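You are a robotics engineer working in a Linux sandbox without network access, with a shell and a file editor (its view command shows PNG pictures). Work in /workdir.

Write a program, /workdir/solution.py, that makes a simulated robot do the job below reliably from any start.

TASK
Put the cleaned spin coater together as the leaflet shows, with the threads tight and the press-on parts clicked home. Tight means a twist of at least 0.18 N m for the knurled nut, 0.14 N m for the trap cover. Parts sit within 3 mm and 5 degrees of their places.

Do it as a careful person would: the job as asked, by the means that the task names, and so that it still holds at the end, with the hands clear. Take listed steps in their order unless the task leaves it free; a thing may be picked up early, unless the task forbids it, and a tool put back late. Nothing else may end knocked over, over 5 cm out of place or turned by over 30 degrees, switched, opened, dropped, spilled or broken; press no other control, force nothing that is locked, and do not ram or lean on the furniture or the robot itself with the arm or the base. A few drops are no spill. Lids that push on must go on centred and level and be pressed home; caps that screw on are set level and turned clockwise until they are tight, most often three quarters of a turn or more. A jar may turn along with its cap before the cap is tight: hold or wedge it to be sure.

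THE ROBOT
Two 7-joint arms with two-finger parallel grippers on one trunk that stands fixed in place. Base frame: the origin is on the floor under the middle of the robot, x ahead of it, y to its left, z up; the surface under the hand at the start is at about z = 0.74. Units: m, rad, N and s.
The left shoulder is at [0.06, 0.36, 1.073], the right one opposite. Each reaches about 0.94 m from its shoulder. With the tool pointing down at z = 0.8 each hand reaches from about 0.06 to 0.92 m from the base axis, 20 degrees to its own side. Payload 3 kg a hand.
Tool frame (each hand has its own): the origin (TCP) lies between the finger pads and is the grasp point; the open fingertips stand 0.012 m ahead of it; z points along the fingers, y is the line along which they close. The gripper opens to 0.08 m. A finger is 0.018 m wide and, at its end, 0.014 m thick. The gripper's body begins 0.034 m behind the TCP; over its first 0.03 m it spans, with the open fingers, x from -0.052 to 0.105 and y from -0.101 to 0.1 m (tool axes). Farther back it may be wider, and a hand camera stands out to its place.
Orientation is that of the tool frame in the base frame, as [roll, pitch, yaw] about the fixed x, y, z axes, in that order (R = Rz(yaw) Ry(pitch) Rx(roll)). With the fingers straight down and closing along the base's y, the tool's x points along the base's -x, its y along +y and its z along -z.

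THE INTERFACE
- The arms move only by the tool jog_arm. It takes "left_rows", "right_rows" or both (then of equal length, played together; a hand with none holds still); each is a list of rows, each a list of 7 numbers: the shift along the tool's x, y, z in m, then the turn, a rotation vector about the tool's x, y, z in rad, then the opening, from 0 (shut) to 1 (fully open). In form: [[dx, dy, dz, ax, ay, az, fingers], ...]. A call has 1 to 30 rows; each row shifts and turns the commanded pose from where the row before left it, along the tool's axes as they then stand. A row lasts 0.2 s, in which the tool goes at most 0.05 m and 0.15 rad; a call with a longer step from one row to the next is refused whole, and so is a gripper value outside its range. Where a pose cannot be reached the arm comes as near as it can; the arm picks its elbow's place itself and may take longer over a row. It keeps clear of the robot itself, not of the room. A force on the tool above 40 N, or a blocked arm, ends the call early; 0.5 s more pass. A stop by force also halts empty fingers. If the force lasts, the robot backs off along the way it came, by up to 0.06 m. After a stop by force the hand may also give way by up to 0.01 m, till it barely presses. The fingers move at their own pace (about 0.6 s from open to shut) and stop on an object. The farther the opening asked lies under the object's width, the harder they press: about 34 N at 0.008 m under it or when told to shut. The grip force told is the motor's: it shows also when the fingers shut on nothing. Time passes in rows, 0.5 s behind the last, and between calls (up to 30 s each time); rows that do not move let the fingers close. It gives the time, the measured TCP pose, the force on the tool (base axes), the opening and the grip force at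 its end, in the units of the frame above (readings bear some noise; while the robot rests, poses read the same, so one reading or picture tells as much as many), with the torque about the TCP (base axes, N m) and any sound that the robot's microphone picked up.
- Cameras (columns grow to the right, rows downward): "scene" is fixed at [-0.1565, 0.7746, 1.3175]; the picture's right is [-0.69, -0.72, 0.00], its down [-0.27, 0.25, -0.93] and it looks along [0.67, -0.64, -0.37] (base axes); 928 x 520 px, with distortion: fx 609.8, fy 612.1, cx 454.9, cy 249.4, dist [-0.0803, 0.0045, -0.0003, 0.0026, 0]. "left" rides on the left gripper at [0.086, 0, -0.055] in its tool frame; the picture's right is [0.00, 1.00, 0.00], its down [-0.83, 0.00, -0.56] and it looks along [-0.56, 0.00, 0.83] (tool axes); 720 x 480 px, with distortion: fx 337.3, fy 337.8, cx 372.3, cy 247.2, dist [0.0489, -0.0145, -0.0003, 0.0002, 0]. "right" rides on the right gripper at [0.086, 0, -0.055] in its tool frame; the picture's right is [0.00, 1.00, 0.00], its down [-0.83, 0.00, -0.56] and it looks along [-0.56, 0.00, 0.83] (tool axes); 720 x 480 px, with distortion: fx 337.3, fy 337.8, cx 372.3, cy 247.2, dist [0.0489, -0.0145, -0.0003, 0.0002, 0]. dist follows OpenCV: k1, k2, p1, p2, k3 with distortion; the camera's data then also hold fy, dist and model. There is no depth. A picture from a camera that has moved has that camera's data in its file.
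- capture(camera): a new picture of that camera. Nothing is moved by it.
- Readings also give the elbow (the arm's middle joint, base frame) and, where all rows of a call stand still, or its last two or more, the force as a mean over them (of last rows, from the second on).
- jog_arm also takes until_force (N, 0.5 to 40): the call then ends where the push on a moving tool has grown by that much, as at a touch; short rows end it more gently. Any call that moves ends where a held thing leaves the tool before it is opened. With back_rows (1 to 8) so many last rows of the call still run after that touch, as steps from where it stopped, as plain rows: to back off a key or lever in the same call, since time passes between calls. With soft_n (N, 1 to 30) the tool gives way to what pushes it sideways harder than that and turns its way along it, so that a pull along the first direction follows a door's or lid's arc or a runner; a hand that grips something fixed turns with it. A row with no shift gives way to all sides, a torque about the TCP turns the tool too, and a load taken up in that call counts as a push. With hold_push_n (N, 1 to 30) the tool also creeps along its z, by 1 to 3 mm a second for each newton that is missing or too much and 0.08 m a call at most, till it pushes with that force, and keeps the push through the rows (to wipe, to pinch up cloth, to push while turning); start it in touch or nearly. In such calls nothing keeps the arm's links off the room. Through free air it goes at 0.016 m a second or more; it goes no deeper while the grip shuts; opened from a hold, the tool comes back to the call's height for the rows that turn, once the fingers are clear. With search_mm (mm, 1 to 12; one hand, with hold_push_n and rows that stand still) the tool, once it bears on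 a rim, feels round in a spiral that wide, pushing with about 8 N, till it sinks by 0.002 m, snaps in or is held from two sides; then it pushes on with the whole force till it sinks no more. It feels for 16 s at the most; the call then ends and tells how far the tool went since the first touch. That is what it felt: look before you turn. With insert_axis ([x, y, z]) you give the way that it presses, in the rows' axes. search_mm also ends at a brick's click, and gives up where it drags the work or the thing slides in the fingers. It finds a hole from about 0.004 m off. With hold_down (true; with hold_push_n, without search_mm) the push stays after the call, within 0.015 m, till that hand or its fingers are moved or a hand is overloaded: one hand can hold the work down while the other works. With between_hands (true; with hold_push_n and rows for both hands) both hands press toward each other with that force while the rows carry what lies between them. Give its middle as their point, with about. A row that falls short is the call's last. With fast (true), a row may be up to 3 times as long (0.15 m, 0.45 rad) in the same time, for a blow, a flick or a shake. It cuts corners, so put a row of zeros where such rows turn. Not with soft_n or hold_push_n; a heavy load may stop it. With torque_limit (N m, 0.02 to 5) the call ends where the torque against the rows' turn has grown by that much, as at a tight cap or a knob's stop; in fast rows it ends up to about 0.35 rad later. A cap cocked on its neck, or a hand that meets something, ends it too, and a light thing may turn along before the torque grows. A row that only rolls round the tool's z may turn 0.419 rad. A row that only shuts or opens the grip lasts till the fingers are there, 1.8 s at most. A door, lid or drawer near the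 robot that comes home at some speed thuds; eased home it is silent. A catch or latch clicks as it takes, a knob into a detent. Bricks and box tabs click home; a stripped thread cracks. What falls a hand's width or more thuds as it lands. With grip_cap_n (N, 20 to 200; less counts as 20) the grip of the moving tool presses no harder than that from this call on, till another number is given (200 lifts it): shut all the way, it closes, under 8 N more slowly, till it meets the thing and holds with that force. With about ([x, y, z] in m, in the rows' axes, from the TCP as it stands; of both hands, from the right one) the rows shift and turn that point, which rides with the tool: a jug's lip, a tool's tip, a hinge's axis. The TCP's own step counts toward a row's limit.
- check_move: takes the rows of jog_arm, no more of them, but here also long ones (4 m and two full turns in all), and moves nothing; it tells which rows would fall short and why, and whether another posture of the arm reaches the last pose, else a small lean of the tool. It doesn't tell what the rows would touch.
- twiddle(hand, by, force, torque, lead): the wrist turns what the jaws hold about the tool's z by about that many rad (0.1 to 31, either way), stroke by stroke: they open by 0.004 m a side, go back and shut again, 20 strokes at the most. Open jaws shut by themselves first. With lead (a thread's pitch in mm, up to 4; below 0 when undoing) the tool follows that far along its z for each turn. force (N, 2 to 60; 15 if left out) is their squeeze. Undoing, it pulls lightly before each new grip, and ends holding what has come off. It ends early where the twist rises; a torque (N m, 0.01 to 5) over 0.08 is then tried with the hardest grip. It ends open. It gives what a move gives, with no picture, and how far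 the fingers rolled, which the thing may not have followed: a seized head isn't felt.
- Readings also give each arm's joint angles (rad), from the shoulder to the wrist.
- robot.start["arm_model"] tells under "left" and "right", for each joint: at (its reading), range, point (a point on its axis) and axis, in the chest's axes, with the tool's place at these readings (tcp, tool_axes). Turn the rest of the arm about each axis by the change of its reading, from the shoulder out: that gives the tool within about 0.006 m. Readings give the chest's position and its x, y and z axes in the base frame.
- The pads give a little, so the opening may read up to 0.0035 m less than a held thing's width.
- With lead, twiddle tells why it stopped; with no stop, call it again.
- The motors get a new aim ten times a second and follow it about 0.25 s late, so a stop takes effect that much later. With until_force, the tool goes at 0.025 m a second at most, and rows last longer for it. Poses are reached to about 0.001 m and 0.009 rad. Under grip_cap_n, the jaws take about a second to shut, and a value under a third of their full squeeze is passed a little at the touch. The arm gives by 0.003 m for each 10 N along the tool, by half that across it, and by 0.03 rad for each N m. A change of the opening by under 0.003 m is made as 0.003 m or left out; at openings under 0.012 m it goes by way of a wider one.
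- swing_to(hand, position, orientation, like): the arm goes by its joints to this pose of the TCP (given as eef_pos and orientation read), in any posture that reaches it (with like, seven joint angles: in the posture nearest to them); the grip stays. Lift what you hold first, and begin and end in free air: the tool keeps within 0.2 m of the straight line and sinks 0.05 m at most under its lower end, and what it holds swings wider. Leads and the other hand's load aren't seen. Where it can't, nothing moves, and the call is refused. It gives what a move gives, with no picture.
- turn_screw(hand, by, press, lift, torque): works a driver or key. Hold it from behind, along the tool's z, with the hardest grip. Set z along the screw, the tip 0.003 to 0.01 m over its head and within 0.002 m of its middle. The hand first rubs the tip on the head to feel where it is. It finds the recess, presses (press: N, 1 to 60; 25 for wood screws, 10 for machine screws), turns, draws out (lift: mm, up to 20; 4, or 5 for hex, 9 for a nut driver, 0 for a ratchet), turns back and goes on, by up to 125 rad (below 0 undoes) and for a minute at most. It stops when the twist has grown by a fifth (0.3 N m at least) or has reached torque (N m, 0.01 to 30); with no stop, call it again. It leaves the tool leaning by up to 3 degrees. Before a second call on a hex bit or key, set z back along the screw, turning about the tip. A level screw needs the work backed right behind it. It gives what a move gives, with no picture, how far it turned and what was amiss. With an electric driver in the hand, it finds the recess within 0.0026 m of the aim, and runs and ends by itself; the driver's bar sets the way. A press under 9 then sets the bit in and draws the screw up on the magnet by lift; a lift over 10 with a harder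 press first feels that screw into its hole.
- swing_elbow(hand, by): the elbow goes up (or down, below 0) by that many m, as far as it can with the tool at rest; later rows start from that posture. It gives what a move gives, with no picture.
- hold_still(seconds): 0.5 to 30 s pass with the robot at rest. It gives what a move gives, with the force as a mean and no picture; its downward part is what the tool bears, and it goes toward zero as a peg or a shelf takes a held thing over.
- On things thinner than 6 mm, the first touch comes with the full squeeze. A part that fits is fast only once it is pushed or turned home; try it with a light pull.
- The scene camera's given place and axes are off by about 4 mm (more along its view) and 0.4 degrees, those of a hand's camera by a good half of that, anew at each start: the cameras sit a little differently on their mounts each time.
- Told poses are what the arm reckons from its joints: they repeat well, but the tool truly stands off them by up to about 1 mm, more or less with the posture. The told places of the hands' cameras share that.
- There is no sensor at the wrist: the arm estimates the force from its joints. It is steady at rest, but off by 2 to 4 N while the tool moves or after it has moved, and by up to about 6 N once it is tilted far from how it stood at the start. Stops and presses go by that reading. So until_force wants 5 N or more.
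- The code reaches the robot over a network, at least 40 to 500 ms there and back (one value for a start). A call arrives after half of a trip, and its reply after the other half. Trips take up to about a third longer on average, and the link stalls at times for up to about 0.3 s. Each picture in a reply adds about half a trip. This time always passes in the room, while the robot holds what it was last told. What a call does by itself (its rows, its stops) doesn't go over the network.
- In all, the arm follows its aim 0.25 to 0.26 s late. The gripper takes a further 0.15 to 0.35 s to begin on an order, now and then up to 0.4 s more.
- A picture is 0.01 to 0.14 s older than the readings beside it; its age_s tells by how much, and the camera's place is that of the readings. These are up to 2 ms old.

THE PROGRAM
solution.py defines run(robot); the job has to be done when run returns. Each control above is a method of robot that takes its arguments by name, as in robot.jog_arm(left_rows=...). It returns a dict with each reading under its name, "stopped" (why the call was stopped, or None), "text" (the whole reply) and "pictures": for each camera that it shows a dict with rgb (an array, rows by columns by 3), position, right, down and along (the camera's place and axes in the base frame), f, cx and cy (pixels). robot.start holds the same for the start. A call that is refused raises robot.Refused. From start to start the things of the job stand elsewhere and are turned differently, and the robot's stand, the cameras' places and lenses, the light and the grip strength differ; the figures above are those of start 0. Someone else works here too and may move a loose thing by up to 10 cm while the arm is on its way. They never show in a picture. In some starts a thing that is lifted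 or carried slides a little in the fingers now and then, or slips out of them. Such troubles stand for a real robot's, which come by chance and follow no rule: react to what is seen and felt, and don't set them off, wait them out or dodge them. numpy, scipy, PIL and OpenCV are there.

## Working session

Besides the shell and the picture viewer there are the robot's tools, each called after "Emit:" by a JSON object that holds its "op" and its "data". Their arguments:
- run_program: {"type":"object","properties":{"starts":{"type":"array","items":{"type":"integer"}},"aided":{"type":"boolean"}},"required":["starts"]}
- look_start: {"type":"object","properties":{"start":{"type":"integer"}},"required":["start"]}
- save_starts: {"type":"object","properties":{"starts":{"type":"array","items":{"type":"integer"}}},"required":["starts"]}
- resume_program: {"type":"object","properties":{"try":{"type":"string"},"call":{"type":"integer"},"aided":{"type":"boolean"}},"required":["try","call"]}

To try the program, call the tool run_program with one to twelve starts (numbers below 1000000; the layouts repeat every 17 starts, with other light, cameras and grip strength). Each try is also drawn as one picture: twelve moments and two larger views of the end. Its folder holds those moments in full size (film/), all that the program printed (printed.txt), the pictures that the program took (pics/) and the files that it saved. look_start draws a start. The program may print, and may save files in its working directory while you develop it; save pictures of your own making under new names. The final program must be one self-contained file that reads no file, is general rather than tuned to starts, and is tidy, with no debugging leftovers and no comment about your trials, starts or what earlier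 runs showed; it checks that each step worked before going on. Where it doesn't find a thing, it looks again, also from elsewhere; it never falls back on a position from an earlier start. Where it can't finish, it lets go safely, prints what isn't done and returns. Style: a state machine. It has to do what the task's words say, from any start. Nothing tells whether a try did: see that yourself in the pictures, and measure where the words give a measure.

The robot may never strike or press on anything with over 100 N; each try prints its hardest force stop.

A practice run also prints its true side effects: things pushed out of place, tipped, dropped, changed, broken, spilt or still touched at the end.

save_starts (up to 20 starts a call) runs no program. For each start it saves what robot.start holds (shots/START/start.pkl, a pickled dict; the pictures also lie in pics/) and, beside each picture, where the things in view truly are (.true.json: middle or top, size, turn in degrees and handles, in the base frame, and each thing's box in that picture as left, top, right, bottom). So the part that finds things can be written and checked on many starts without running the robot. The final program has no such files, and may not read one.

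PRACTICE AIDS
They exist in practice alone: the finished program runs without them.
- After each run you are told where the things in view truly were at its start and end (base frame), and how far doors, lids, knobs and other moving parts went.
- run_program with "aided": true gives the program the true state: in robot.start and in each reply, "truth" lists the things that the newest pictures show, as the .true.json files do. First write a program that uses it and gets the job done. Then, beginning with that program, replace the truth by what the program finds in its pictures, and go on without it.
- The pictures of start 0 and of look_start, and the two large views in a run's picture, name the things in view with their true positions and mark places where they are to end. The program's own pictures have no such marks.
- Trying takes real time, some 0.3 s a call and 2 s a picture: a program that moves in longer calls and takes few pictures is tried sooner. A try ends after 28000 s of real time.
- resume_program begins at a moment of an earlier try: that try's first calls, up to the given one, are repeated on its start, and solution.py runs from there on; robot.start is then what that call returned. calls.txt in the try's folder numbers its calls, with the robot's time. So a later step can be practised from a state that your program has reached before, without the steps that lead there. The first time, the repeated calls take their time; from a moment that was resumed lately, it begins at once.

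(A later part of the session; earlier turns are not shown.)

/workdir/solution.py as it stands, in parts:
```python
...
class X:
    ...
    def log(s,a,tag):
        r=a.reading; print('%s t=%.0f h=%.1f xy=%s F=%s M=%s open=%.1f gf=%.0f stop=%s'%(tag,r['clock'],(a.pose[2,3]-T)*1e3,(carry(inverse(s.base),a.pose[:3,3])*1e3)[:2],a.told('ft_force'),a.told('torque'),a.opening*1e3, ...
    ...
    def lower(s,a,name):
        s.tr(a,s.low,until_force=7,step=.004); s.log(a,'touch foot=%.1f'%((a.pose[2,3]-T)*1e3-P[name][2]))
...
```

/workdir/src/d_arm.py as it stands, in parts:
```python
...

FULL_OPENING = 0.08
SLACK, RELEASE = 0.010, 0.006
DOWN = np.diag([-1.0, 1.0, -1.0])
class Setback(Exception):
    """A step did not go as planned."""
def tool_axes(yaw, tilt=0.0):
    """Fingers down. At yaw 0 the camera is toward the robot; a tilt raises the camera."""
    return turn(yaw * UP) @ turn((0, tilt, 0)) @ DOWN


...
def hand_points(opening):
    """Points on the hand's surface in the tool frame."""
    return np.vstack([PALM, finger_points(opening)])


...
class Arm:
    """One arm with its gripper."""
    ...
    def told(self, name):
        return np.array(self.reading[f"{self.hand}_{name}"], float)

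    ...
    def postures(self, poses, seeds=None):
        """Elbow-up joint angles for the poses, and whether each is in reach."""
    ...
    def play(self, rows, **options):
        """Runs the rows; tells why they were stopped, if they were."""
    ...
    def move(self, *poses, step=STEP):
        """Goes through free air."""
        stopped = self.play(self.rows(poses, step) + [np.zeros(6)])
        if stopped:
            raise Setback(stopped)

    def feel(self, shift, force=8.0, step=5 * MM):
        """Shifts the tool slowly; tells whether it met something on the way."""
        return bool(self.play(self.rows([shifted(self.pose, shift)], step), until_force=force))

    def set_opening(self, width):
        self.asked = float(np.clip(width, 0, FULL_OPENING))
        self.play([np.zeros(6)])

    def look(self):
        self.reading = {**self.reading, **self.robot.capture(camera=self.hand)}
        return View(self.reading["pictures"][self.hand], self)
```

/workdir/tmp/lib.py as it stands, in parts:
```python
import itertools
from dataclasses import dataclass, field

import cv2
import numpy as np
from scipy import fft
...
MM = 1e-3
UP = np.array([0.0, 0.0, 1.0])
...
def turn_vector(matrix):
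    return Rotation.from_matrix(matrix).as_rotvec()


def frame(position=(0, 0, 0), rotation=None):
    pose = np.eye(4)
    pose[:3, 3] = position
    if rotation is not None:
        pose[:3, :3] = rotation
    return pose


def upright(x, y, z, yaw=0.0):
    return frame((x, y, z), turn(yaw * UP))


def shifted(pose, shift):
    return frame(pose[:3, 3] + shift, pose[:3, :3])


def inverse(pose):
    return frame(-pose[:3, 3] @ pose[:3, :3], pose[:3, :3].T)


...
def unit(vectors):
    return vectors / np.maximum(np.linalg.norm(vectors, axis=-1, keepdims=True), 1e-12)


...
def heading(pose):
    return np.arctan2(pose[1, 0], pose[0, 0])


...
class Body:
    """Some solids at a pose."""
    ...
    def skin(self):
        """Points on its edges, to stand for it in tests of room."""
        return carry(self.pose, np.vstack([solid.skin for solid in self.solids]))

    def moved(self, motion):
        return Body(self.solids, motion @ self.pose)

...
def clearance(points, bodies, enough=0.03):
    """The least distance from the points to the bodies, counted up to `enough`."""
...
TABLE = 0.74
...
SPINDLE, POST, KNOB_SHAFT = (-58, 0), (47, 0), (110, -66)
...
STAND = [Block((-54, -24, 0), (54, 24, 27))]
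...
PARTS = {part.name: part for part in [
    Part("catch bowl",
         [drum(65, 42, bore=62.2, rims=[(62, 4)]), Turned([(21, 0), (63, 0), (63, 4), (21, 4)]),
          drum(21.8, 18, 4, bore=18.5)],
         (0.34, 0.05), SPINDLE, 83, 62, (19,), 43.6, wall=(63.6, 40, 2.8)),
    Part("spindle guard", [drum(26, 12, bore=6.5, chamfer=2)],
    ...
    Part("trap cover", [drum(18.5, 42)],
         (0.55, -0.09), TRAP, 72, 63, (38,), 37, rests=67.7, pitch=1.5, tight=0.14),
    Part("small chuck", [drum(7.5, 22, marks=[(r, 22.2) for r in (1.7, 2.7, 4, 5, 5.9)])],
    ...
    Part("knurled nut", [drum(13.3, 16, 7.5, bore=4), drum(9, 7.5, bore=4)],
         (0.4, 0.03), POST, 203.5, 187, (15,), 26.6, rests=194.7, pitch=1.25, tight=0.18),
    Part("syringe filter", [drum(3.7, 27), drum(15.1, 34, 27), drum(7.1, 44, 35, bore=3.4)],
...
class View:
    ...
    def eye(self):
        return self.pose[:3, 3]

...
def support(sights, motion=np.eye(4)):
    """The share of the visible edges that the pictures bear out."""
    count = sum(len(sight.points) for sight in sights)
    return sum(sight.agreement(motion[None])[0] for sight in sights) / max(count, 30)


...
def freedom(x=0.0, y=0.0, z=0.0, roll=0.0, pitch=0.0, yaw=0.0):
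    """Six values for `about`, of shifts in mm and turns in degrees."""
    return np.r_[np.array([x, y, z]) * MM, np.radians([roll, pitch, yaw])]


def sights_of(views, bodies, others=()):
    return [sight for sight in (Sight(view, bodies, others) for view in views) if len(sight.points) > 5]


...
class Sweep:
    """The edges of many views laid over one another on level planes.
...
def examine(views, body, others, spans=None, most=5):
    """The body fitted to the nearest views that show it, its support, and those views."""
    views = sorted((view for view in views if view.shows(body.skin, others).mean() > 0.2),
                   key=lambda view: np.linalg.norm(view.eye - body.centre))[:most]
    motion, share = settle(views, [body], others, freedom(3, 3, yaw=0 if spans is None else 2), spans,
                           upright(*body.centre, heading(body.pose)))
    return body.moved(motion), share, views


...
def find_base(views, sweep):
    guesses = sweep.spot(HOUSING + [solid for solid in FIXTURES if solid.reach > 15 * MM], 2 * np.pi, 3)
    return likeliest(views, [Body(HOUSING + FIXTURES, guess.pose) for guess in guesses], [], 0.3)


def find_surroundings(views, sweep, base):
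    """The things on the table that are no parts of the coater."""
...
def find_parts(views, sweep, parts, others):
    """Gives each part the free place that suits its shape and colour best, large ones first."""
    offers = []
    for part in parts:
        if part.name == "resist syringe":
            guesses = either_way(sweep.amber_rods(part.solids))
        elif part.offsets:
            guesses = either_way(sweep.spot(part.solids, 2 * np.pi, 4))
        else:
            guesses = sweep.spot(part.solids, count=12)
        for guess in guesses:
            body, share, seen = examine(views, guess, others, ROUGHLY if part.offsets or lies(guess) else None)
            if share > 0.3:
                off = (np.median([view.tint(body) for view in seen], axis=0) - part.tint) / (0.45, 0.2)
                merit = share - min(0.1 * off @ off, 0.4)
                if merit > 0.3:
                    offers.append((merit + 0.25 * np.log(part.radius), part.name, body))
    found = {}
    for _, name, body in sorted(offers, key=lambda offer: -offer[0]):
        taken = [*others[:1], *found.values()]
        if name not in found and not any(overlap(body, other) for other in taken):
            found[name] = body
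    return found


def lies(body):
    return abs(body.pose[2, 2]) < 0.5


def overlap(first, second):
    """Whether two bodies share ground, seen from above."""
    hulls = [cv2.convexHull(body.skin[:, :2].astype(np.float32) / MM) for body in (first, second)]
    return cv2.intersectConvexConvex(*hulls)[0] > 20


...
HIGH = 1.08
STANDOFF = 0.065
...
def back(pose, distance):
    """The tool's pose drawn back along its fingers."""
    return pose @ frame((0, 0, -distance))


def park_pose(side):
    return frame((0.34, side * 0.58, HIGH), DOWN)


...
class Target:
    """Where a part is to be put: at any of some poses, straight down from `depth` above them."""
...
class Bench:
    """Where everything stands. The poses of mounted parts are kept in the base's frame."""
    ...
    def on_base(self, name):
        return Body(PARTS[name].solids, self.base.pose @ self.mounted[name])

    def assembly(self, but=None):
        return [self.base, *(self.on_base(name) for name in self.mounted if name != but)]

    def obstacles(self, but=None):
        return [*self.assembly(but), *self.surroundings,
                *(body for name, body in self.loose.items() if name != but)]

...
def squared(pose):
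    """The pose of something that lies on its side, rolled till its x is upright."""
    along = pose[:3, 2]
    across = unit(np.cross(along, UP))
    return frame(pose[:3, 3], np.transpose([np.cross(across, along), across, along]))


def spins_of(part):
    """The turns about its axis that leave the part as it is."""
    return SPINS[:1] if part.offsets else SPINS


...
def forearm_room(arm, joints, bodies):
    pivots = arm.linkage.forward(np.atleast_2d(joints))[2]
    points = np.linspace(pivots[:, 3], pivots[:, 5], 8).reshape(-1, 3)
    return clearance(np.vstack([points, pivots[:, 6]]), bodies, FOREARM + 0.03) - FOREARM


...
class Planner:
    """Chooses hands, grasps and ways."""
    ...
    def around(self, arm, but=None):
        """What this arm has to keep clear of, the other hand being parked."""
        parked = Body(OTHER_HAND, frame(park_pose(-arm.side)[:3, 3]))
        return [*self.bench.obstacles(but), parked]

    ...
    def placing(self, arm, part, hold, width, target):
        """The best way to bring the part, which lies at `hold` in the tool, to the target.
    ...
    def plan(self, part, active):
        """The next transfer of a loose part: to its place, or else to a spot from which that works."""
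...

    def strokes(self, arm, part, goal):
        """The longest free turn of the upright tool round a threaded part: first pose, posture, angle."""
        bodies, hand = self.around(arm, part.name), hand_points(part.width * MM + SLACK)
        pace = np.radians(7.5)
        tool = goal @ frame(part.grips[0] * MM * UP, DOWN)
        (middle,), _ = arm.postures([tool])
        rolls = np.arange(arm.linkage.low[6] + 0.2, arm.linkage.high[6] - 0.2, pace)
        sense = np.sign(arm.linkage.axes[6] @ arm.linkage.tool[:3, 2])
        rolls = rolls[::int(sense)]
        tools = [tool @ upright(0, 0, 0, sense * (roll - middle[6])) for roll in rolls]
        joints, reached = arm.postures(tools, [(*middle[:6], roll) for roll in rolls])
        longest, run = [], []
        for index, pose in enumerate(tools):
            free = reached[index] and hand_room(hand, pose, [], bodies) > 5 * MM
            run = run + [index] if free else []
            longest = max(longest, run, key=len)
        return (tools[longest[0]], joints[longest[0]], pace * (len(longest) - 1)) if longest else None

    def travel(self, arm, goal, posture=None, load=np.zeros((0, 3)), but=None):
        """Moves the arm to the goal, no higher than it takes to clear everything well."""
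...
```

```bash
cd /workdir; python3 - <<'EOF'
s=open('src/a_geometry.py').read()
s=s.replace("import itertools\nfrom dataclasses import dataclass, field\n","import itertools\nfrom collections import Counter\nfrom dataclasses import dataclass, field\nfrom enum import Enum, auto\n")
open('src/a_geometry.py','w').write(s.rstrip('\n')+'\n')
s=open('src/c_catalogue.py').read()
s=s.replace("rests=67.7","rests=67.5").replace("rests=194.7","rests=194.5")
open('src/c_catalogue.py','w').write(s)
s=open('src/d_arm.py').read()
s=s.replace('''    def set_opening(self, width):
        self.asked = float(np.clip(width, 0, FULL_OPENING))
        self.play([np.zeros(6)])
''','''    def search(self, force):
        """Feels round for the way in, pressing straight down."""
        down = (-UP @ self.pose[:3, :3]).tolist()
        self.play(np.zeros((10, 6)), hold_push_n=force, search_mm=4, insert_axis=down)

    def roll(self, angle, pace=0.4, **options):
        """Turns about the fingers; tells why it was stopped, if it was, and how far it got."""
        count, before = int(np.ceil(abs(angle) / pace - 1e-6)), self.told("joint angles")[6]
        stopped = self.play([(0, 0, 0, 0, 0, angle / count)] * count, **options)
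        return stopped, abs(self.told("joint angles")[6] - before)

    def ask_opening(self, width):
        """Sets the opening that the fingers take with the next move."""
        self.asked = float(np.clip(width, NARROWEST, FULL_OPENING))

    def open(self, width):
        self.ask_opening(width)
        self.play([np.zeros(6)])

    def shut(self):
        self.asked = 0.0
        self.play([np.zeros(6)])

    def grips(self, width):
        return self.asked == 0 and max(width - 5 * MM, 1.2 * MM) < self.opening < width + 2.5 * MM
''').replace("FULL_OPENING = 0.08\n","FULL_OPENING, NARROWEST = 0.08, 0.0125\n")
open('src/d_arm.py','w').write(s)
s=open('src/f_finder.py').read()
s=s.replace('''        if name not in found and not any(overlap(body, other) for other in taken):
            found[name] = body
    return found
''','''        if name not in found and not any(overlap(body, other) for other in taken):
            raised = any(overlap(body, other) for other in others if other.solids is STAND)
            found[name] = examine(views, body, others, freedom(5, 5, 12))[0] if raised else body
    return found
''')
s=s.replace('''    motion, share = settle(views, [body], others, freedom(3, 3, yaw=0 if spans is None else 2), spans,
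                           upright(*body.centre, heading(body.pose)))''','''    spreads = freedom(3, 3) if spans is None else freedom(3, 3, 3, yaw=2) * (spans > 0)
    motion, share = settle(views, [body], others, spreads, spans, upright(*body.centre, heading(body.pose)))''')
open('src/f_finder.py','w').write(s)
s=open('src/g_planner.py').read()
s=s.replace('''    def strokes(self, arm, part, goal):''','''    def lookouts(self, arm):
        """Poses and postures all round the post, or as near as the arm gets, that show the base."""
        shoulder = arm.linkage.pivots[0, :2]
        way = carry(self.bench.base.pose, np.array([*POST, 0]) * MM)[:2] - shoulder
        spot = (*(shoulder + unit(way) * min(np.linalg.norm(way), 0.66)), TABLE + 0.255)
        poses = [frame(spot, tool_axes(np.arctan2(way[1], way[0]) + arm.side * roll))
                 for roll in (-2.7, -1.6, -0.5, 0.6, 1.6)]
        bodies, hand = self.around(arm), hand_points(FULL_OPENING)
        return [(pose, joints) for pose, joints, reached in zip(poses, *arm.postures(poses)) if reached
                and min(clearance(carry(pose, hand), bodies), forearm_room(arm, joints, bodies)) > 0.015]

    def strokes(self, arm, part, goal):''')
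open('src/g_planner.py','w').write(s)
EOF
cat > src/h_job.py <<'EOF'


# --------------------------------------------------------------------------------------
# The job, as a state machine
# --------------------------------------------------------------------------------------

STATIONS = [(0.34, 0.58), (0.53, 0.58), (0.72, 0.58), (0.74, 0.34), (0.72, 0.10),
            (0.53, 0.10), (0.53, 0.34), (0.34, 0.10), (0.34, 0.34)]
STATION_SHIFTS = [(0, 0), (0.04, -0.06), (-0.03, 0.06)]
TABLE_TOP = (0.1, -0.9), (1.15, 0.95)
MOST_SETBACKS = 6


class State(Enum):
    SURVEY = auto()      # picture the table and find the base
    CALIBRATE = auto()   # learn how the cameras sit on the hands
    FIND = auto()        # find the parts that are still loose
    CHOOSE = auto()      # plan the leaflet's next step
    APPROACH = auto()    # look at the part from near
    GRASP = auto()
    CARRY = auto()       # bring it over its place and look at both
    INSERT = auto()
    RELEASE = auto()
    INSPECT = auto()
    SCREW = auto()
    RECOVER = auto()
    FINISH = auto()
    DONE = auto()


class Job:
    """Each state is a method that does one step, checks it and returns the next state."""

    def __init__(self, robot):
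        self.robot = robot
        self.arms = [Arm(robot, "left"), Arm(robot, "right")]
        self.bench = Bench()
        self.planner = Planner(self.bench, self.arms)
        self.steps = list(PARTS.values())   # what is still to be done, in the leaflet's order
        self.setbacks = Counter()
        self.surveys = 0
        self.calibrated = False
        self.views = []
        self.arm = None                     # the arm at work; the other one is parked
        self.plan = None
        self.hold = None                    # the part's pose in the tool, while it is held
        self.clarity = 0.0                  # how well a picture bore that out
        self.way = None
        self.unscrewed = 0.0                # rad that a threaded part is still to be turned

    @property
    def part(self):
        return self.steps[0]

    @property
    def held(self):
        return Body(self.part.solids, self.arm.pose @ self.hold)

    @property
    def foot(self):
        """The height of the held part's foot over the table, in mm."""
        return (self.held.pose[2, 3] - self.bench.base.pose[2, 3]) / MM

    def run(self):
        state = State.SURVEY
        while state is not State.DONE:
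            try:
                state = getattr(self, state.name.lower())()
            except (Setback, self.robot.Refused) as setback:
                name = self.part.name if self.steps else "end"
                print(f"{name}, {state.name.lower()}: {setback}")
                self.setbacks[name] += 1
                hopeless = state is State.FINISH or self.setbacks[name] > MOST_SETBACKS + 3
                state = State.DONE if hopeless else State.RECOVER
        left = ", ".join(part.name for part in self.steps)
        print(f"Not done: {left}." if left else "The spin coater is put together.")

    # ---- Knowing the table

    def survey(self):
        shift = STATION_SHIFTS[self.surveys % len(STATION_SHIFTS)]
        self.surveys += 1
        self.views = []
        for arm in sorted(self.arms, key=lambda arm: arm is not self.arm):
            self.take_turn(arm)
            self.park(arm)
            for x, y in np.add(STATIONS, shift):
                arm.move(frame((x, arm.side * y, HIGH), DOWN))
                self.views.append(arm.look())
        if self.bench.base is None or self.refit_base(self.views) < 0.3:
            base = find_base(self.views, Sweep(self.views, *TABLE_TOP))
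            if base is None:
                raise Setback("the base was not found")
            self.bench.base = base
        return State.FIND if self.calibrated else State.CALIBRATE

    def calibrate(self):
        bench = self.bench
        far = {arm: [view for view in self.views if view.arm is arm] for arm in self.arms}
        for arm in self.arms:
            bench.base, _ = calibrate(arm, far[arm], bench.base)
        bench.surroundings = find_surroundings(self.views, Sweep(self.views, *TABLE_TOP), bench.base)
        for arm in self.arms[::-1]:
            self.take_turn(arm)
            near = []
            for pose, posture in self.planner.lookouts(arm):
                self.planner.travel(arm, pose, posture)
                near.append(arm.look())
            bench.base, share = calibrate(arm, far[arm] + near, bench.base)
            if share < 0.3:
                raise Setback("the base does not show where it was found")
        self.calibrated = True
        return State.FIND

    def find(self):
        bench, sweep = self.bench, Sweep(self.views, *TABLE_TOP)
        bench.surroundings = find_surroundings(self.views, sweep, bench.base)
        wanted = [part for part in self.steps if part.name not in bench.mounted]
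        bench.loose = find_parts(self.views, sweep, wanted, bench.assembly() + bench.surroundings)
        return State.CHOOSE

    def refit_base(self, views, hiding=()):
        """Fits the base with all that is on it to the views; tells how well they bear it out."""
        bodies = self.bench.assembly()
        pivot = frame(self.bench.goal(self.part)[:3, 3])
        motion, share = settle(views, bodies, hiding, freedom(2, 2, 0.5, yaw=0.5), freedom(3, 3), pivot)
        if share > 0.3:
            self.bench.base = self.bench.base.moved(motion)
        return share

    def refit(self, body, views, others, span=0.0, rise=0.0):
        """The body, which stands on something level, fitted to the views, and its support."""
        turning = lies(body) or isinstance(body.solids[0], Block)
        motion, share = settle(views, [body], others, freedom(2, 2, rise, yaw=2 * turning),
                               freedom(span, span, yaw=3 * turning) if span else None)
        return body.moved(motion), share

    # ---- Fetching a part

    def choose(self):
        if not self.steps:
            return State.FINISH
        if self.part.name in self.bench.mounted:
            return State.SCREW
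        if self.part.name not in self.bench.loose:
            raise Setback("it was not found")
        self.plan = self.planner.plan(self.part, self.arm)
        if self.plan is None:
            raise Setback("there is no way to take it")
        return State.APPROACH

    def approach(self):
        name, pick = self.part.name, self.plan.pick
        arm = self.take_turn(self.plan.arm)
        arm.ask_opening(self.plan.width + SLACK)
        self.planner.travel(arm, pick.poses[-1], pick.posture)
        self.views = [arm.look()]
        expected = self.bench.loose[name]
        body, share = self.refit(expected, self.views, self.bench.obstacles(name), span=8)
        if share < 0.35:
            raise Setback("it is not where it was seen")
        self.bench.loose[name] = body
        if np.linalg.norm(body.centre - expected.centre) > 5 * MM:
            return State.CHOOSE
        pick.poses = body.pose @ inverse(expected.pose) @ pick.poses
        return State.GRASP

    def grasp(self):
        arm, name, tool = self.arm, self.part.name, self.plan.pick.poses[0]
        others = self.bench.obstacles(name)
        arm.move(back(tool, 0.03), step=0.02)
        arm.feel((tool - arm.pose)[:3, 3])
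        if np.linalg.norm((tool - arm.pose)[:3, 3]) > 3.5 * MM:
            raise Setback("something is in the fingers' way")
        self.views.append(arm.look())
        body, _ = self.refit(self.bench.loose[name], self.views, others, rise=0.7)
        self.bench.loose[name] = body
        arm.shut()
        if not arm.grips(self.plan.width):
            raise Setback("the fingers did not close on it")
        body, self.clarity = self.refit(body, [arm.look()], others, span=2)
        self.hold = inverse(arm.pose) @ (squared(body.pose) if lies(body) else body.pose)
        arm.move(shifted(arm.pose, 0.06 * UP), step=0.02)
        return State.CARRY

    def carry(self):
        arm, part, bench = self.arm, self.part, self.bench
        if not arm.grips(self.plan.width):
            raise Setback("it has slipped out")
        self.way = self.planner.placing(arm, part, self.hold, self.plan.width, self.plan.target)
        if self.way is None:
            raise Setback("there is no way to put it in as it is held")
        self.planner.travel(arm, self.way.poses[-1], self.way.posture,
                            Body(part.solids, self.hold).skin, part.name)
        view = arm.look()
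        if self.has_slid(view):
            return State.CARRY
        if self.plan.target.final:
            if self.refit_base([view], [self.held]) < 0.3:
                raise Setback("the base does not show where it was")
            if part.host:
                host, share = self.refit(bench.on_base(part.host), [view],
                                         [self.held, *bench.assembly(part.host)], span=2)
                if share > 0.3:
                    bench.mounted[part.host] = inverse(bench.base.pose) @ host.pose
        return State.INSERT

    def has_slid(self, view):
        """Whether the part lies otherwise in the fingers than before; if so, measures it anew."""
        motion, share = settle([view], [self.held], [], freedom(y=1, z=1), pivot=view.tool)
        drift = np.linalg.norm(self.held.moved(motion).centre - self.held.centre)
        if drift < 0.8 * MM and share > 0.6 * self.clarity:
            return False
        motion, self.clarity = settle([view], [self.held], [], freedom(1, 0.5, 2, pitch=2),
                                      freedom(x=3, z=10, pitch=12), view.tool)
        self.hold = inverse(view.tool) @ motion @ view.tool @ self.hold
        return True

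    # ---- Putting it in its place

    def insert(self):
        arm, part, target = self.arm, self.part, self.plan.target
        goal = self.way.poses[0] @ self.hold
        if target.final:
            home = self.bench.goal(part)
            goal = upright(*home[:3, 3], heading(home if part.offsets else goal))
        tool = goal @ inverse(self.hold)
        arm.move(self.way.poses[1], shifted(tool, (target.depth + 0.025) * UP), step=0.02)
        for height in (0.012, 0.004):
            arm.move(shifted(arm.pose, (goal - self.held.pose)[:3, 3] + (target.depth + height) * UP))
        if not target.final:
            arm.feel(-0.016 * UP)
            return State.RELEASE
        arm.heard = ""
        for attempt in range(3):
            if attempt:
                arm.search(10)
            arm.feel((part.rests - 5 - self.foot) * MM * UP)
            if self.foot < part.rests + 1.7 and (not part.clicks or self.press_home()):
                return State.RELEASE
        raise Setback("it does not go in")

    def press_home(self):
        """Presses, and then harder, till the part is heard to click."""
        for force in (22, 29):
            if "snap" not in self.arm.heard:
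                self.arm.feel((self.part.seat - 12 - self.foot) * MM * UP, force, step=1.2 * MM)
        return "snap" in self.arm.heard

    def release(self):
        arm = self.arm
        if not arm.grips(self.plan.width):
            raise Setback("it has slipped out")
        self.bench.loose[self.part.name] = self.held
        self.hold = None
        arm.open(self.plan.width + RELEASE)
        arm.move(back(arm.pose, 0.045), step=0.02)
        return State.INSPECT

    def inspect(self):
        part, bench, view = self.part, self.bench, self.arm.look()
        left = bench.loose[part.name]
        if not self.plan.target.final:
            bench.loose[part.name] = left.moved(frame((TABLE - left.skin[:, 2].min()) * UP))
            return State.CHOOSE
        self.refit_base([view], [left])
        goal = bench.goal(part)
        height = goal[2, 3] + (part.rests - part.seat) * MM * bool(part.pitch)
        body, share = self.refit(Body(part.solids, upright(*left.pose[:2, 3], height, heading(left.pose))),
                                 [view], bench.assembly(), span=3)
        if share < 0.2:
            raise Setback("it does not show in its place")
        if np.linalg.norm((body.pose - goal)[:2, 3]) > 3 * MM:
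            raise Setback("it sits off its place")
        del bench.loose[part.name]
        bench.mounted[part.name] = inverse(bench.base.pose) @ body.pose
        if part.pitch:
            self.unscrewed = 2 * np.pi * (part.rests - part.seat) / part.pitch
        else:
            self.steps.pop(0)
        return State.CHOOSE

    def screw(self):
        part, bench = self.part, self.bench
        offers = [(*strokes, arm) for arm in self.arms
                  if (strokes := self.planner.strokes(arm, part, bench.goal(part)))]
        if not offers:
            raise Setback("there is no room to turn it")
        first, posture, stroke, arm = max(offers, key=lambda offer: offer[2] + 0.5 * (offer[3] is self.arm))
        self.take_turn(arm).ask_opening(part.width * MM + SLACK)
        self.planner.travel(arm, back(first, STANDOFF), posture)
        if self.refit_base([arm.look()]) < 0.3:
            raise Setback("the base does not show where it was")
        first[:3, 3] = bench.goal(part)[:3, 3] + part.grips[0] * MM * UP
        stops = 0
        while stops < 2:
            if self.unscrewed < -8:
                raise Setback("it does not get tight")
            stops = stops + 1 if self.stroke(first, stroke, stops) else 0
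        if self.unscrewed > 5:
            raise Setback("it binds before it is down")
        arm.move(back(arm.pose, 0.045), step=0.02)
        bench.mounted[part.name][2, 3] = part.home[2, 3]
        self.steps.pop(0)
        return State.CHOOSE

    def stroke(self, first, longest, trying):
        """Takes the threaded part anew and turns it on, slowly near the end; tells whether it stopped."""
        arm, part = self.arm, self.part
        tool = shifted(first, max(self.unscrewed, 0) / (2 * np.pi) * part.pitch * MM * UP)
        if arm.pose[2, 3] > tool[2, 3] + 0.01:
            arm.move(back(tool, 0.03), step=0.02)
            arm.feel((tool - arm.pose)[:3, 3])
        arm.move(tool)
        arm.shut()
        if not arm.grips(part.width * MM):
            raise Setback("the fingers did not close on it")
        pace = 0.03 if trying else 0.4 if self.unscrewed > 4 else 0.06
        angle = min(longest, 30 * pace, self.unscrewed - 3 if self.unscrewed > 4 else np.inf)
        stopped, turned = arm.roll(angle, pace, torque_limit=part.tight + 0.08)
        self.unscrewed -= turned
        arm.open(part.width * MM + SLACK)
        arm.roll(-max(turned, 0.01))
        return bool(stopped)

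    # ---- Setbacks, and the end

    def recover(self):
        arm = self.arm
        failures = self.setbacks[self.part.name]
        if self.hold is not None and arm.grips(self.plan.width):
            if self.plan.target.final and failures % 3 == 0:
                spot = self.bench.loose[self.part.name].pose
                self.plan.target = Target([spot @ spin for spin in spins_of(self.part)])
            arm.move(shifted(arm.pose, max(self.part.mouth + 30 - self.foot, 10) * MM * UP), step=0.02)
            return State.CARRY
        self.hold = None
        if arm.asked == 0:
            arm.open(arm.opening + SLACK)
        if arm.pose[2, 3] < HIGH - 0.03:
            arm.move(back(arm.pose, 0.04), step=0.02)
        return State.SURVEY if failures < MOST_SETBACKS else State.FINISH

    def finish(self):
        self.park(self.arm)
        return State.DONE

    def take_turn(self, arm):
        """Makes this the arm at work, with the other one out of its way."""
        if arm is not self.arm:
            self.park(next(other for other in self.arms if other is not arm))
            self.arm = arm
        return arm

    def park(self, arm):
        if np.abs(arm.pose - park_pose(arm.side)).max() > 0.02:
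            self.planner.travel(arm, park_pose(arm.side))
        arm.open(FULL_OPENING)


def run(robot):
    Job(robot).run()
EOF
mkdir -p devsrc; cat > devsrc/log.py <<'EOF'


# ================= DEV ONLY =================
import time as _time, pickle as _pickle, traceback as _tb, sys as _sys, copy as _copy
np.set_printoptions(suppress=True, precision=1, linewidth=200)
_J = {}
def _L(*a):
    with open('log.txt', 'a') as f: print(*a, file=f)
def _clock():
    return max(a.reading.get('clock', 0) for a in _J['j'].arms)
_settle = settle
def settle(views, bodies, others, spreads, spans=None, pivot=None):
    m, s = _settle(views, bodies, others, spreads, spans, pivot)
    who = _sys._getframe(1).f_code.co_name
    if who != 'examine':
        p = frame(bodies[0].centre) if pivot is None else pivot
        d = inverse(p) @ m @ p
        n = sum(len(x.points) for x in sights_of(views, [b.moved(m) for b in bodies], others))
        _L('    fit', who, 'd', d[:3, 3] * 1e3, 'deg', np.degrees(turn_vector(d[:3, :3])), 'sup %.2f n %d' % (s, n))
    return m, s
_play = Arm.play
def _p(self, rows, **o):
    r = _play(self, rows, **o); j = _J['j']; _J['calls'] = _J.get('calls', 0) + (len(rows) + 29) // 30
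    if o or r or self.reading.get('heard'):
        extra = ''
        if j.hold is not None and j.bench.base is not None:
            extra = 'foot %.1f off %s' % (j.foot, ((j.held.pose - j.bench.goal(j.part))[:2, 3] * 1e3))
        _L('    play', {k: v for k, v in o.items() if k != 'insert_axis'}, len(rows), extra, 'F', self.told('ft_force'), 'Mz %.2f' % self.told('torque')[2],
           'op %.1f' % (self.opening * 1e3), self.reading.get('heard') or '', (r or '')[:90].replace('stopped in ', '').replace('the force on the tool changed by as much as was asked', 'TOUCH'), '%.1f' % j.unscrewed if 'torque_limit' in o else '')
    return r
Arm.play = _p
_move = Arm.move
def _m(self, *poses, **k):
    _move(self, *poses, **k); e = np.linalg.norm((self.pose - poses[-1])[:3, 3]); a = np.linalg.norm(turn_vector(self.pose[:3, :3].T @ poses[-1][:3, :3]))
    if e > .003 or a > .02: _L('    MOVE ERR %.1f mm %.0f mrad' % (e * 1e3, a * 1e3), self.told('joint angles'))
Arm.move = _m
_look = Arm.look
def _lk(self):
    v = _look(self); j = _J['j']; _J['pics'] = _J.get('pics', 0) + 1; _J['calls'] = _J.get('calls', 0) + 1
    _J.setdefault('meta', []).append(dict(n=_J['pics'], state=_J['state'], part=j.part.name if j.steps else None, tool=self.pose, opening=self.opening, hand=self.hand, mount=self.mount.copy(),
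        hold=j.hold, base=j.bench.base and j.bench.base.pose, mounted=_copy.deepcopy(j.bench.mounted), loose={k: b.pose for k, b in j.bench.loose.items()}, truth=self.reading.get('truth')))
    tr = self.reading.get('truth')
    if tr and j.steps and _J['state'] not in ('survey', 'calibrate'):
        tr = tr['things'] if isinstance(tr, dict) else tr
        t = [x for x in tr if x['name'] == {'lid': 'coater lid'}.get(j.part.name, j.part.name)]
        if t and j.hold is not None:
            sk = j.held; c = carry(sk.pose, (lambda q: (q.min(0) + q.max(0)) / 2)(Body(sk.solids, np.eye(4)).skin))
            _L('    truth-held', (np.array(t[0]['centre']) - c) * 1e3, 'tilt', t[0].get('tilt'))
    return v
Arm.look = _lk
def _wrap(name):
    f = getattr(Job, name)
    def g(self):
        _J['j'] = self; _J['state'] = name; t = _time.time()
        _L('%s %s t=%.0f call=%d pic=%d' % (name.upper(), self.part.name if self.steps else '', _clock(), _J.get('calls', 0), _J.get('pics', 0)))
        try: r = f(self)
        except (Setback, self.robot.Refused) as e: _L('  !!SETBACK', e); raise
        except Exception: _L(_tb.format_exc()); _pickle.dump(_J.get('meta'), open('meta.pkl', 'wb')); raise
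        if name == 'choose' and r is State.APPROACH:
            p = self.plan; _L('    plan', p.arm.hand, 'tilt %.0f' % np.degrees(np.arcsin(p.pick.poses[0][2, 0])), 'room %.1f' % (p.pick.room * 1e3), 'final', p.target.final, 'q', p.pick.posture, 'cpu %.0f' % (_time.time() - t))
        if name == 'grasp': _L('    hold', self.hold[:3, 3] * 1e3, 'op %.1f' % (self.arm.opening * 1e3), 'gf', self.arm.told('gripper_force'))
        if name == 'carry': _L('    room %.1f' % (self.way.room * 1e3), 'q', self.arm.told('joint angles'), 'planned', self.way.posture)
        if name == 'inspect' and self.bench.mounted:
            k = list(self.bench.mounted)[-1]; _L('    mounted', k, (self.bench.mounted[k] - PARTS[k].home)[:3, 3] * 1e3, '%.1f' % np.degrees(heading(self.bench.mounted[k])) if PARTS[k].offsets else '')
        if name == 'calibrate':
            for a in self.arms: _L('    mount', a.hand, a.mount[:3, 3] * 1e3, turn_vector(a.mount[:3, :3]) * 1e3)
        if name == 'find':
            _L('    missing', [p.name for p in self.steps if p.name not in self.bench.loose], len(self.bench.surroundings), 'base', self.bench.base.pose[:3, 3] * 1e3, '%.1f' % np.degrees(heading(self.bench.base.pose)))
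        if name in ('finish', 'recover', 'choose'): _pickle.dump(_J.get('meta'), open('meta.pkl', 'wb'))
        return r
    setattr(Job, name, g)
for _s in State:
    if _s is not State.DONE: _wrap(_s.name.lower())
EOF
cat > mkdev.sh <<'EOF'
#!/bin/bash
cd /workdir; ./mk.sh; cat tmp/lib.py devsrc/log.py "$@" > solution.py; python3 -c "import ast;ast.parse(open('solution.py').read())"
EOF
chmod +x mkdev.sh; ./mkdev.sh; python3 -m pyflakes solution.py 2>&1 | head; python3 -c "import solution"
```

```text
python3.13: No module named pyflakes
```

```bash
cd /workdir; python3 - <<'EOF'
s=open('src/h_job.py').read()
s=s.replace('''        for arm in sorted(self.arms, key=lambda arm: arm is not self.arm):
            self.take_turn(arm)
            self.park(arm)
''','''        for arm in sorted(self.arms, key=lambda arm: arm is self.arm):
            self.park(self.take_turn(arm))
''').replace("self.arm = None                     #","self.arm = self.arms[1]             #")
open('src/h_job.py','w').write(s)
EOF
./mkdev.sh
```

```text
(no output)
```

Emit:
{"op": "run_program", "data": {"starts": [1,8], "aided": true}}

```text
start 1: the program ran to its end; ended at 1259 s after 664 calls; force stops 2, the hardest at 65 N; side effects: none; picture: runs/014_start1/film.png
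truly, at the start (base frame, m): coater base middle [0.486, 0.2, 0.842], turned -14.0 degrees; catch bowl middle [0.571, 0.494, 0.761], turned -78.0 degrees; spindle guard middle [0.749, 0.115, 0.746], turned 136.0 degrees; fragment adapter middle [0.366, 0.028, 0.745], turned -94.0 degrees; splash ring middle [0.831, 0.368, 0.759], turned -157.0 degrees; coater lid middle [0.409, 0.714, 0.753], turned -105.0 degrees; post sleeve middle [0.671, -0.288, 0.769], turned -37.0 degrees; dispense arm middle [0.661, 0.673, 0.748], turned -22.0 degrees; syringe filter middle [0.626, -0.149, 0.762], turned -150.0 degrees; bronze element middle [0.559, -0.098, 0.752], turned 106.0 degrees; waste jar middle [0.518, -0.025, 0.765], turned -60.0 degrees; medium chuck middle [0.672, -0.211, 0.751], turned -42.0 degrees; small chuck middle [0.441, -0.14, 0.751], turned -46.0 degrees; large chuck middle [0.599, -0.027, 0.751], turned -85.0 degrees; knurled nut middle [0.729, 0.046, 0.748], turned -106.0 degrees; resist syringe middle [0.335, -0.172, 0.751], turned 81.0 degrees
truly, at the end (base frame, m): coater base middle [0.486, 0.2, 0.842], turned -14.0 degrees; catch bowl middle [0.429, 0.213, 0.824], turned 169.0 degrees; splash ring middle [0.429, 0.213, 0.857], turned -80.0 degrees; coater lid middle [0.43, 0.213, 0.884], turned -168.0 degrees; post sleeve middle [0.531, 0.19, 0.882], turned 5.0 degrees; dispense arm middle [0.48, 0.2, 0.919], turned -11.0 degrees; syringe filter middle [0.429, 0.209, 0.923], turned -89.0 degrees; waste jar middle [0.589, 0.163, 0.828], turned -58.0 degrees; medium chuck middle [0.546, 0.25, 0.814], turned -135.0 degrees; small chuck middle [0.517, 0.131, 0.814], turned 11.0 degrees; knurled nut middle [0.531, 0.189, 0.935], turned -111.0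 degrees; resist syringe middle [0.429, 0.209, 0.974], turned -139.0 degrees; syringe head middle [0.337, 0.253, 0.751], turned -157.0 degrees; trap cover middle [0.606, 0.231, 0.824], turned 3.0 degrees; vent cap middle [0.589, 0.163, 0.853], turned -38.0 degrees; speed knob middle [0.577, 0.11, 0.814], turned 157.0 degrees
lid, approach: it is not where it was seen
syringe head, grasp: stopped in row 6 (right hand): the force on the tool passed its limit at 65 N (the readings are from after the stop); the commanded pose is now the measured one
syringe head, survey: stopped in row 8 (right hand): the force on the tool passed its limit at 41 N (the readings are from after the stop) (hand on the other arm); the commanded pose is now the measured one
The spin coater is put together.

start 8: the program ran to its end; ended at 723 s after 351 calls; force stops 0; side effects: none; picture: runs/014_start8/film.png
truly, at the start (base frame, m): coater base middle [0.561, 0.037, 0.842], turned -180.0 degrees; catch bowl middle [0.611, 0.234, 0.761], turned -103.0 degrees; spindle guard middle [0.654, -0.213, 0.746], turned 152.0 degrees; fragment adapter middle [0.568, -0.413, 0.745], turned -104.0 degrees; splash ring middle [0.892, 0.186, 0.759], turned 9.0 degrees; coater lid middle [0.558, 0.482, 0.753], turned 107.0 degrees; post sleeve middle [0.756, -0.503, 0.769], turned 87.0 degrees; dispense arm middle [0.824, 0.423, 0.748], turned -3.0 degrees; syringe filter middle [0.759, 0.167, 0.762], turned -22.0 degrees; bronze element middle [0.506, -0.259, 0.752], turned 98.0 degrees; waste jar middle [0.645, -0.537, 0.765], turned -25.0 degrees; medium chuck middle [0.503, -0.152, 0.751], turned -174.0 degrees; small chuck middle [0.54, -0.337, 0.751], turned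 -135.0 degrees; large chuck middle [0.806, -0.109, 0.751], turned -155.0 degrees; resist syringe middle [0.795, -0.424, 0.751], turned 41.0 degrees; trap cover middle [0.711, -0.096, 0.761], turned 159.0 degrees
truly, at the end (base frame, m): coater base middle [0.561, 0.037, 0.842], turned -180.0 degrees; catch bowl middle [0.619, 0.038, 0.824], turned -112.0 degrees; spindle guard middle [0.619, 0.038, 0.821], turned 173.0 degrees; fragment adapter middle [0.619, 0.038, 0.857], turned -63.0 degrees; splash ring middle [0.892, 0.186, 0.759], turned 9.0 degrees; coater lid middle [0.558, 0.482, 0.753], turned 107.0 degrees; post sleeve middle [0.756, -0.503, 0.769], turned 87.0 degrees; dispense arm middle [0.824, 0.423, 0.748], turned -3.0 degrees; syringe filter middle [0.759, 0.167, 0.762], turned -22.0 degrees; bronze element middle [0.506, -0.259, 0.752], turned 98.0 degrees; waste jar middle [0.645, -0.537, 0.765], turned -25.0 degrees; medium chuck middle [0.503, -0.152, 0.751], turned -174.0 degrees; small chuck middle [0.54, -0.337, 0.751], turned -135.0 degrees; large chuck middle [0.619, 0.038, 0.847], turned -135.0 degrees; knurled nut middle [0.361, -0.3, 0.748], turned 53.0 degrees; resist syringe middle [0.795, -0.424, 0.751], turned 41.0 degrees
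fragment adapter, inspect: it sits off its place
fragment adapter, choose: it was not found
fragment adapter, choose: there is no way to take it
fragment adapter, choose: there is no way to take it
fragment adapter, choose: it was not found
fragment adapter, choose: it was not found
Not done: fragment adapter, splash ring, lid, speed knob, waste jar, bronze element, vent cap, trap cover, small chuck, medium chuck, post sleeve, dispense arm, knurled nut, syringe filter, resist syringe, syringe head.
```

```bash
cd /workdir; ls runs/014_start1 runs/014_start1/pics | head -20; wc runs/014_start1/log.txt; head -150 runs/014_start1/log.txt | cut -c1-170
```

```text
runs/014_start1:
calls.txt
film
film.png
log.txt
meta.pkl
pics
printed.txt
solution.py

runs/014_start1/pics:
000_left.json
000_left.png
000_right.json
000_right.png
000_scene.json
000_scene.png
007_left.json
007_left.png
010_left.json
  487  6011 31258 runs/014_start1/log.txt
SURVEY catch bowl t=0 call=0 pic=0
CALIBRATE catch bowl t=57 call=43 pic=18
    mount left [ 0.8 -1.3 -4.6] [-2.4  3.1  5.7]
    mount right [ 0.1 -2.4 -0.8] [-1.6 -0.7 -1.4]
FIND catch bowl t=126 call=65 pic=28
    missing [] 3 base [485.4 200.7 740. ] -13.6
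CHOOSE catch bowl t=126 call=65 pic=28
    plan left tilt 0 room 7.0 final True q [-0.3  0.4 -0.   2.3 -0.   0.5 -0.4] cpu 1
APPROACH catch bowl t=126 call=65 pic=28
    fit refit d [-0.4 -0.1  0. ] deg [0. 0. 0.] sup 0.79 n 516
GRASP catch bowl t=161 call=67 pic=29
    play {'until_force': 8.0} 6  F [-1.2  0.  -0.2] Mz 0.16 op 54.1   
    fit refit d [-0.2 -0.   0.8] deg [0. 0. 0.] sup 0.77 n 936
    fit refit d [-0.  -0.1  0. ] deg [0. 0. 0.] sup 0.73 n 357
    hold [ 0.9 -0.2 18.6] op 43.0 gf 40.5
CARRY catch bowl t=169 call=73 pic=31
    truth-held [-0.5 -1.2 -0.9] tilt 0
    fit has_slid d [ 0.   0.3 -0.6] deg [ 0.  0. -0.] sup 0.57 n 356
    fit refit_base d [ 0.5 -0.1  0.1] deg [0.  0.  0.1] sup 0.64 n 362
    room 6.6 q [ 1.  -0.2 -0.5  2.8 -0.1  0.5 -1.5] planned [ 0.5 -0.1  0.1  2.8  0.   0.5 -1.6]
INSERT catch bowl t=178 call=76 pic=32
    play {'until_force': 8.0} 7 foot 63.1 off [0.1 0.3] F [-0.8  1.9  0.7] Mz 0.15 op 43.0  row 7 (left hand): TOUCH; the c 
RELEASE catch bowl t=185 call=80 pic=32
INSPECT catch bowl t=188 call=82 pic=32
    fit refit_base d [-0.2  0.   0.3] deg [0. 0. 0.] sup 0.71 n 418
    fit refit d [-0.6 -0.8  0. ] deg [0. 0. 0.] sup 0.68 n 496
    mounted catch bowl [-0.3 -0.7  0. ] 
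CHOOSE spindle guard t=188 call=83 pic=33
    plan left tilt 0 room 7.0 final True q [ 0.3  0.9 -0.   1.4  0.   0.9 -0.4] cpu 0
APPROACH spindle guard t=188 call=83 pic=33
    fit refit d [-0.3  0.2  0. ] deg [0. 0. 0.] sup 0.84 n 272
GRASP spindle guard t=193 call=85 pic=34
    play {'until_force': 8.0} 6  F [-0.2  0.7  1. ] Mz 0.24 op 62.1   
    fit refit d [-0.3  0.1  0.5] deg [0. 0. 0.] sup 0.80 n 514
    fit refit d [-0.4 -0.5  0. ] deg [0. 0. 0.] sup 0.78 n 170
    hold [-0.2 -0.6 14.5] op 50.6 gf 41.1
CARRY spindle guard t=201 call=91 pic=36
    truth-held [ 0.9 -0.5  0.1] tilt 0
    fit has_slid d [ 0.   0.2 -0.5] deg [-0. -0. -0.] sup 0.57 n 169
    fit refit_base d [-0.3  0.   0.2] deg [0. 0. 0.] sup 0.66 n 1004
    room 7.0 q [ 0.8 -0.1 -0.4  2.7 -0.   0.5 -0.3] planned [ 0.4 -0.   0.   2.7 -0.   0.5 -0.4]
INSERT spindle guard t=206 call=93 pic=37
    play {'until_force': 8.0} 5 foot 74.5 off [-0.5 -0.1] F [-1.6 -1.3  1.8] Mz 0.27 op 50.6  row 5 (left hand): TOUCH; the c 
RELEASE spindle guard t=212 call=97 pic=37
INSPECT spindle guard t=215 call=99 pic=37
    fit refit_base d [-0.1 -0.  -0.2] deg [ 0.  0. -0.] sup 0.64 n 851
    fit refit d [-0.1  0.1  0. ] deg [0. 0. 0.] sup 0.66 n 254
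    mounted spindle guard [-0.5 -0.1  0. ] 
CHOOSE large chuck t=215 call=100 pic=38
    plan left tilt 0 room 7.0 final True q [ 0.6  0.7 -0.   1.8  0.   0.7 -0.4] cpu 0
APPROACH large chuck t=215 call=100 pic=38
    fit refit d [-0.2  0.4  0. ] deg [0. 0. 0.] sup 0.89 n 492
GRASP large chuck t=220 call=102 pic=39
    play {'until_force': 8.0} 7  F [0.  0.3 1.4] Mz 0.02 op 60.5   
    fit refit d [-0.   0.2  0.6] deg [0. 0. 0.] sup 0.89 n 978
    fit refit d [ 0.1 -0.1  0. ] deg [0. 0. 0.] sup 0.89 n 406
    hold [ 0.6 -0.1 21.5] op 48.8 gf 40.1
CARRY large chuck t=228 call=108 pic=41
    truth-held [-0.2 -1.2 -0.6] tilt 0
    fit has_slid d [ 0.  -0.4  0.5] deg [0. 0. 0.] sup 0.87 n 410
    fit refit_base d [-0.   0.2  0. ] deg [0. 0. 0.] sup 0.68 n 1037
    room 7.0 q [ 0.7 -0.1 -0.3  2.6 -0.1  0.6 -0.3] planned [ 0.4 -0.1  0.   2.6  0.   0.6 -0.4]
INSERT large chuck t=232 call=110 pic=42
    play {'until_force': 8.0} 4 foot 97.1 off [ 0. -0.] F [-1.2  1.6  1. ] Mz 0.04 op 48.8  row 4 (left hand): TOUCH; the c 
    play {'until_force': 22} 12 foot 96.0 off [-0.  -0.1] F [-2.2  3.5  0.9] Mz 0.07 op 48.8 snap row 9 (left hand): TOUCH; the c 
RELEASE large chuck t=241 call=115 pic=42
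INSPECT large chuck t=244 call=117 pic=42
    fit refit_base d [ 0.  -0.2 -0.1] deg [ 0.  0. -0.] sup 0.65 n 1069
    fit refit d [ 0.1 -0.4  0. ] deg [0. 0. 0.] sup 0.90 n 492
    mounted large chuck [ 0.  -0.2  0. ] 
CHOOSE fragment adapter t=244 call=118 pic=43
    plan left tilt 0 room 7.0 final True q [ 0.8  0.2 -0.   2.6 -0.   0.3 -0.4] cpu 0
APPROACH fragment adapter t=244 call=118 pic=43
    fit refit d [0.7 0.6 0. ] deg [0. 0. 0.] sup 0.80 n 204
GRASP fragment adapter t=248 call=120 pic=44
    play {'until_force': 8.0} 6  F [0.2 0.2 0.7] Mz 0.11 op 67.6   
    fit refit d [-0.1 -0.1 -0. ] deg [0. 0. 0.] sup 0.77 n 404
    fit refit d [-0.2 -0.1  0. ] deg [0. 0. 0.] sup 0.76 n 162
    hold [ 0.1 -0.5 13.5] op 56.6 gf 40.9
CARRY fragment adapter t=256 call=126 pic=46
    truth-held [ 0.3 -0.2  0.1] tilt 0
    fit has_slid d [-0.   0.1  0.1] deg [ 0. -0. -0.] sup 0.71 n 162
    fit refit_base d [0.1 0.3 0.1] deg [ 0.  0. -0.] sup 0.74 n 1264
    fit refit d [0. 0. 0.] deg [0. 0. 0.] sup 0.90 n 488
    room 7.0 q [ 0.6 -0.1 -0.3  2.6 -0.1  0.6 -0.3] planned [ 0.4 -0.1  0.   2.6  0.   0.6 -0.4]
INSERT fragment adapter t=259 call=128 pic=47
    play {'until_force': 8.0} 3 foot 111.5 off [-0.1 -0.6] F [-1.6  0.   1.8] Mz 0.20 op 56.6  row 3 (left hand): TOUCH; the c 
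RELEASE fragment adapter t=265 call=132 pic=47
INSPECT fragment adapter t=268 call=134 pic=47
    fit refit_base d [ 0.2 -0.2 -0. ] deg [0. 0. 0.] sup 0.65 n 1063
    fit refit d [-0.8  1.6  0. ] deg [0. 0. 0.] sup 0.60 n 204
    mounted fragment adapter [-1.3  0.7 -0. ] 
CHOOSE splash ring t=268 call=135 pic=48
    plan left tilt 0 room 7.0 final True q [ 0.   0.9 -0.   1.3  0.   1.  -0.5] cpu 0
APPROACH splash ring t=268 call=135 pic=48
    fit refit d [-0.1 -0.1  0. ] deg [0. 0. 0.] sup 0.79 n 342
GRASP splash ring t=274 call=137 pic=49
    play {'until_force': 8.0} 6  F [-1.1 -1.2  0.7] Mz 0.03 op 13.8   
    fit refit d [-0.3  0.1  0.5] deg [0. 0. 0.] sup 0.78 n 619
    fit refit d [-0.3 -0.3  0. ] deg [0. 0. 0.] sup 0.80 n 239
    hold [ 0.5 42.9 41.4] op 3.2 gf 40.9
CARRY splash ring t=281 call=143 pic=51
    truth-held [-0.3 -0.3 -0.4] tilt 0
    fit has_slid d [0.  0.6 0.5] deg [-0.  0.  0.] sup 0.67 n 241
    fit refit_base d [-0.4 -0.5 -0.3] deg [0.  0.  0.1] sup 0.60 n 1325
    fit refit d [0.5 0.1 0. ] deg [0. 0. 0.] sup 0.48 n 116
    room 7.0 q [ 0.7 -0.1 -0.4  2.5 -0.   0.7  1.1] planned [ 0.4 -0.1 -0.1  2.5 -0.   0.7  1.1]
INSERT splash ring t=287 call=145 pic=52
    play {'until_force': 8.0} 3 foot 98.2 off [ 0.2 -0.9] F [-1.5  0.3  2.1] Mz 0.25 op 3.2  row 3 (left hand): TOUCH; the c 
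RELEASE splash ring t=293 call=149 pic=52
INSPECT splash ring t=296 call=151 pic=52
    fit refit_base d [ 0.   0.1 -0.1] deg [ 0.  0. -0.] sup 0.63 n 1139
    fit refit d [-0.3  0.8  0. ] deg [0. 0. 0.] sup 0.73 n 316
    mounted splash ring [ 0.1 -0.7 -0. ] 
CHOOSE lid t=296 call=152 pic=53
    plan left tilt 0 room 7.0 final True q [-0.8  0.3 -0.   2.4 -0.   0.4 -0.4] cpu 0
APPROACH lid t=296 call=152 pic=53
    fit refit d [6.7 8.  0. ] deg [0. 0. 0.] sup 0.04 n 285
  !!SETBACK it is not where it was seen
RECOVER lid t=302 call=154 pic=54
SURVEY lid t=303 call=155 pic=54
    fit refit_base d [0.2 0.2 0.1] deg [ 0.  0. -0.] sup 0.67 n 11025
FIND lid t=360 call=197 pic=72
    missing [] 3 base [485.6 200.6 740.1] -13.6
CHOOSE lid t=360 call=197 pic=72
    plan left tilt 0 room 7.0 final True q [-0.8  0.5 -0.   2.1 -0.   0.5 -0.4] cpu 0
APPROACH lid t=360 call=197 pic=72
    fit refit d [-0.6 -0.4  0. ] deg [0. 0. 0.] sup 0.64 n 285
GRASP lid t=391 call=199 pic=73
    play {'until_force': 8.0} 7  F [-2.   0.1  1.6] Mz 0.08 op 40.0   
    fit refit d [0.1 0.1 0.1] deg [0. 0. 0.] sup 0.63 n 534
    fit refit d [-0.1 -0.3  0. ] deg [0. 0. 0.] sup 0.66 n 198
    hold [ 1.   0.2 24.1] op 29.2 gf 41.4
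CARRY lid t=399 call=205 pic=75
    truth-held [ 0.6 -0.4  0.5] tilt 0
    fit has_slid d [ 0.  -0.1 -0.2] deg [ 0.  0. -0.] sup 0.65 n 197
    fit refit_base d [-0.   0.1  0.2] deg [0.  0.  0.1] sup 0.66 n 756
    fit refit d [ 0.  -0.1  0. ] deg [0. 0. 0.] sup 0.76 n 201
    room 7.0 q [ 0.7 -0.1 -0.3  2.5 -0.   0.7 -0.3] planned [ 0.4 -0.1  0.   2.6  0.   0.7 -0.4]
INSERT lid t=405 call=207 pic=76
    play {'until_force': 8.0} 4 foot 130.8 off [0.4 0.1] F [-1.2  2.   3.1] Mz 0.19 op 29.2  row 4 (left hand): TOUCH; the c 
RELEASE lid t=412 call=211 pic=76
INSPECT lid t=415 call=213 pic=76
    fit refit_base d [-0.2  0.   0.1] deg [ 0.   0.  -0.1] sup 0.69 n 629
    fit refit d [-0.3 -0.5  0. ] deg [0. 0. 0.] sup 0.74 n 283
    mounted lid [ 0.5 -1.1 -0. ] 
CHOOSE speed knob t=415 call=214 pic=77
    plan left tilt 15 room 7.0 final True q [ 0.7  0.7 -0.1  1.7 -0.2  0.9 -0.7] cpu 2
APPROACH speed knob t=415 call=214 pic=77
    fit refit d [-0.1  0.5  0. ] deg [0. 0. 0.] sup 0.73 n 91
```

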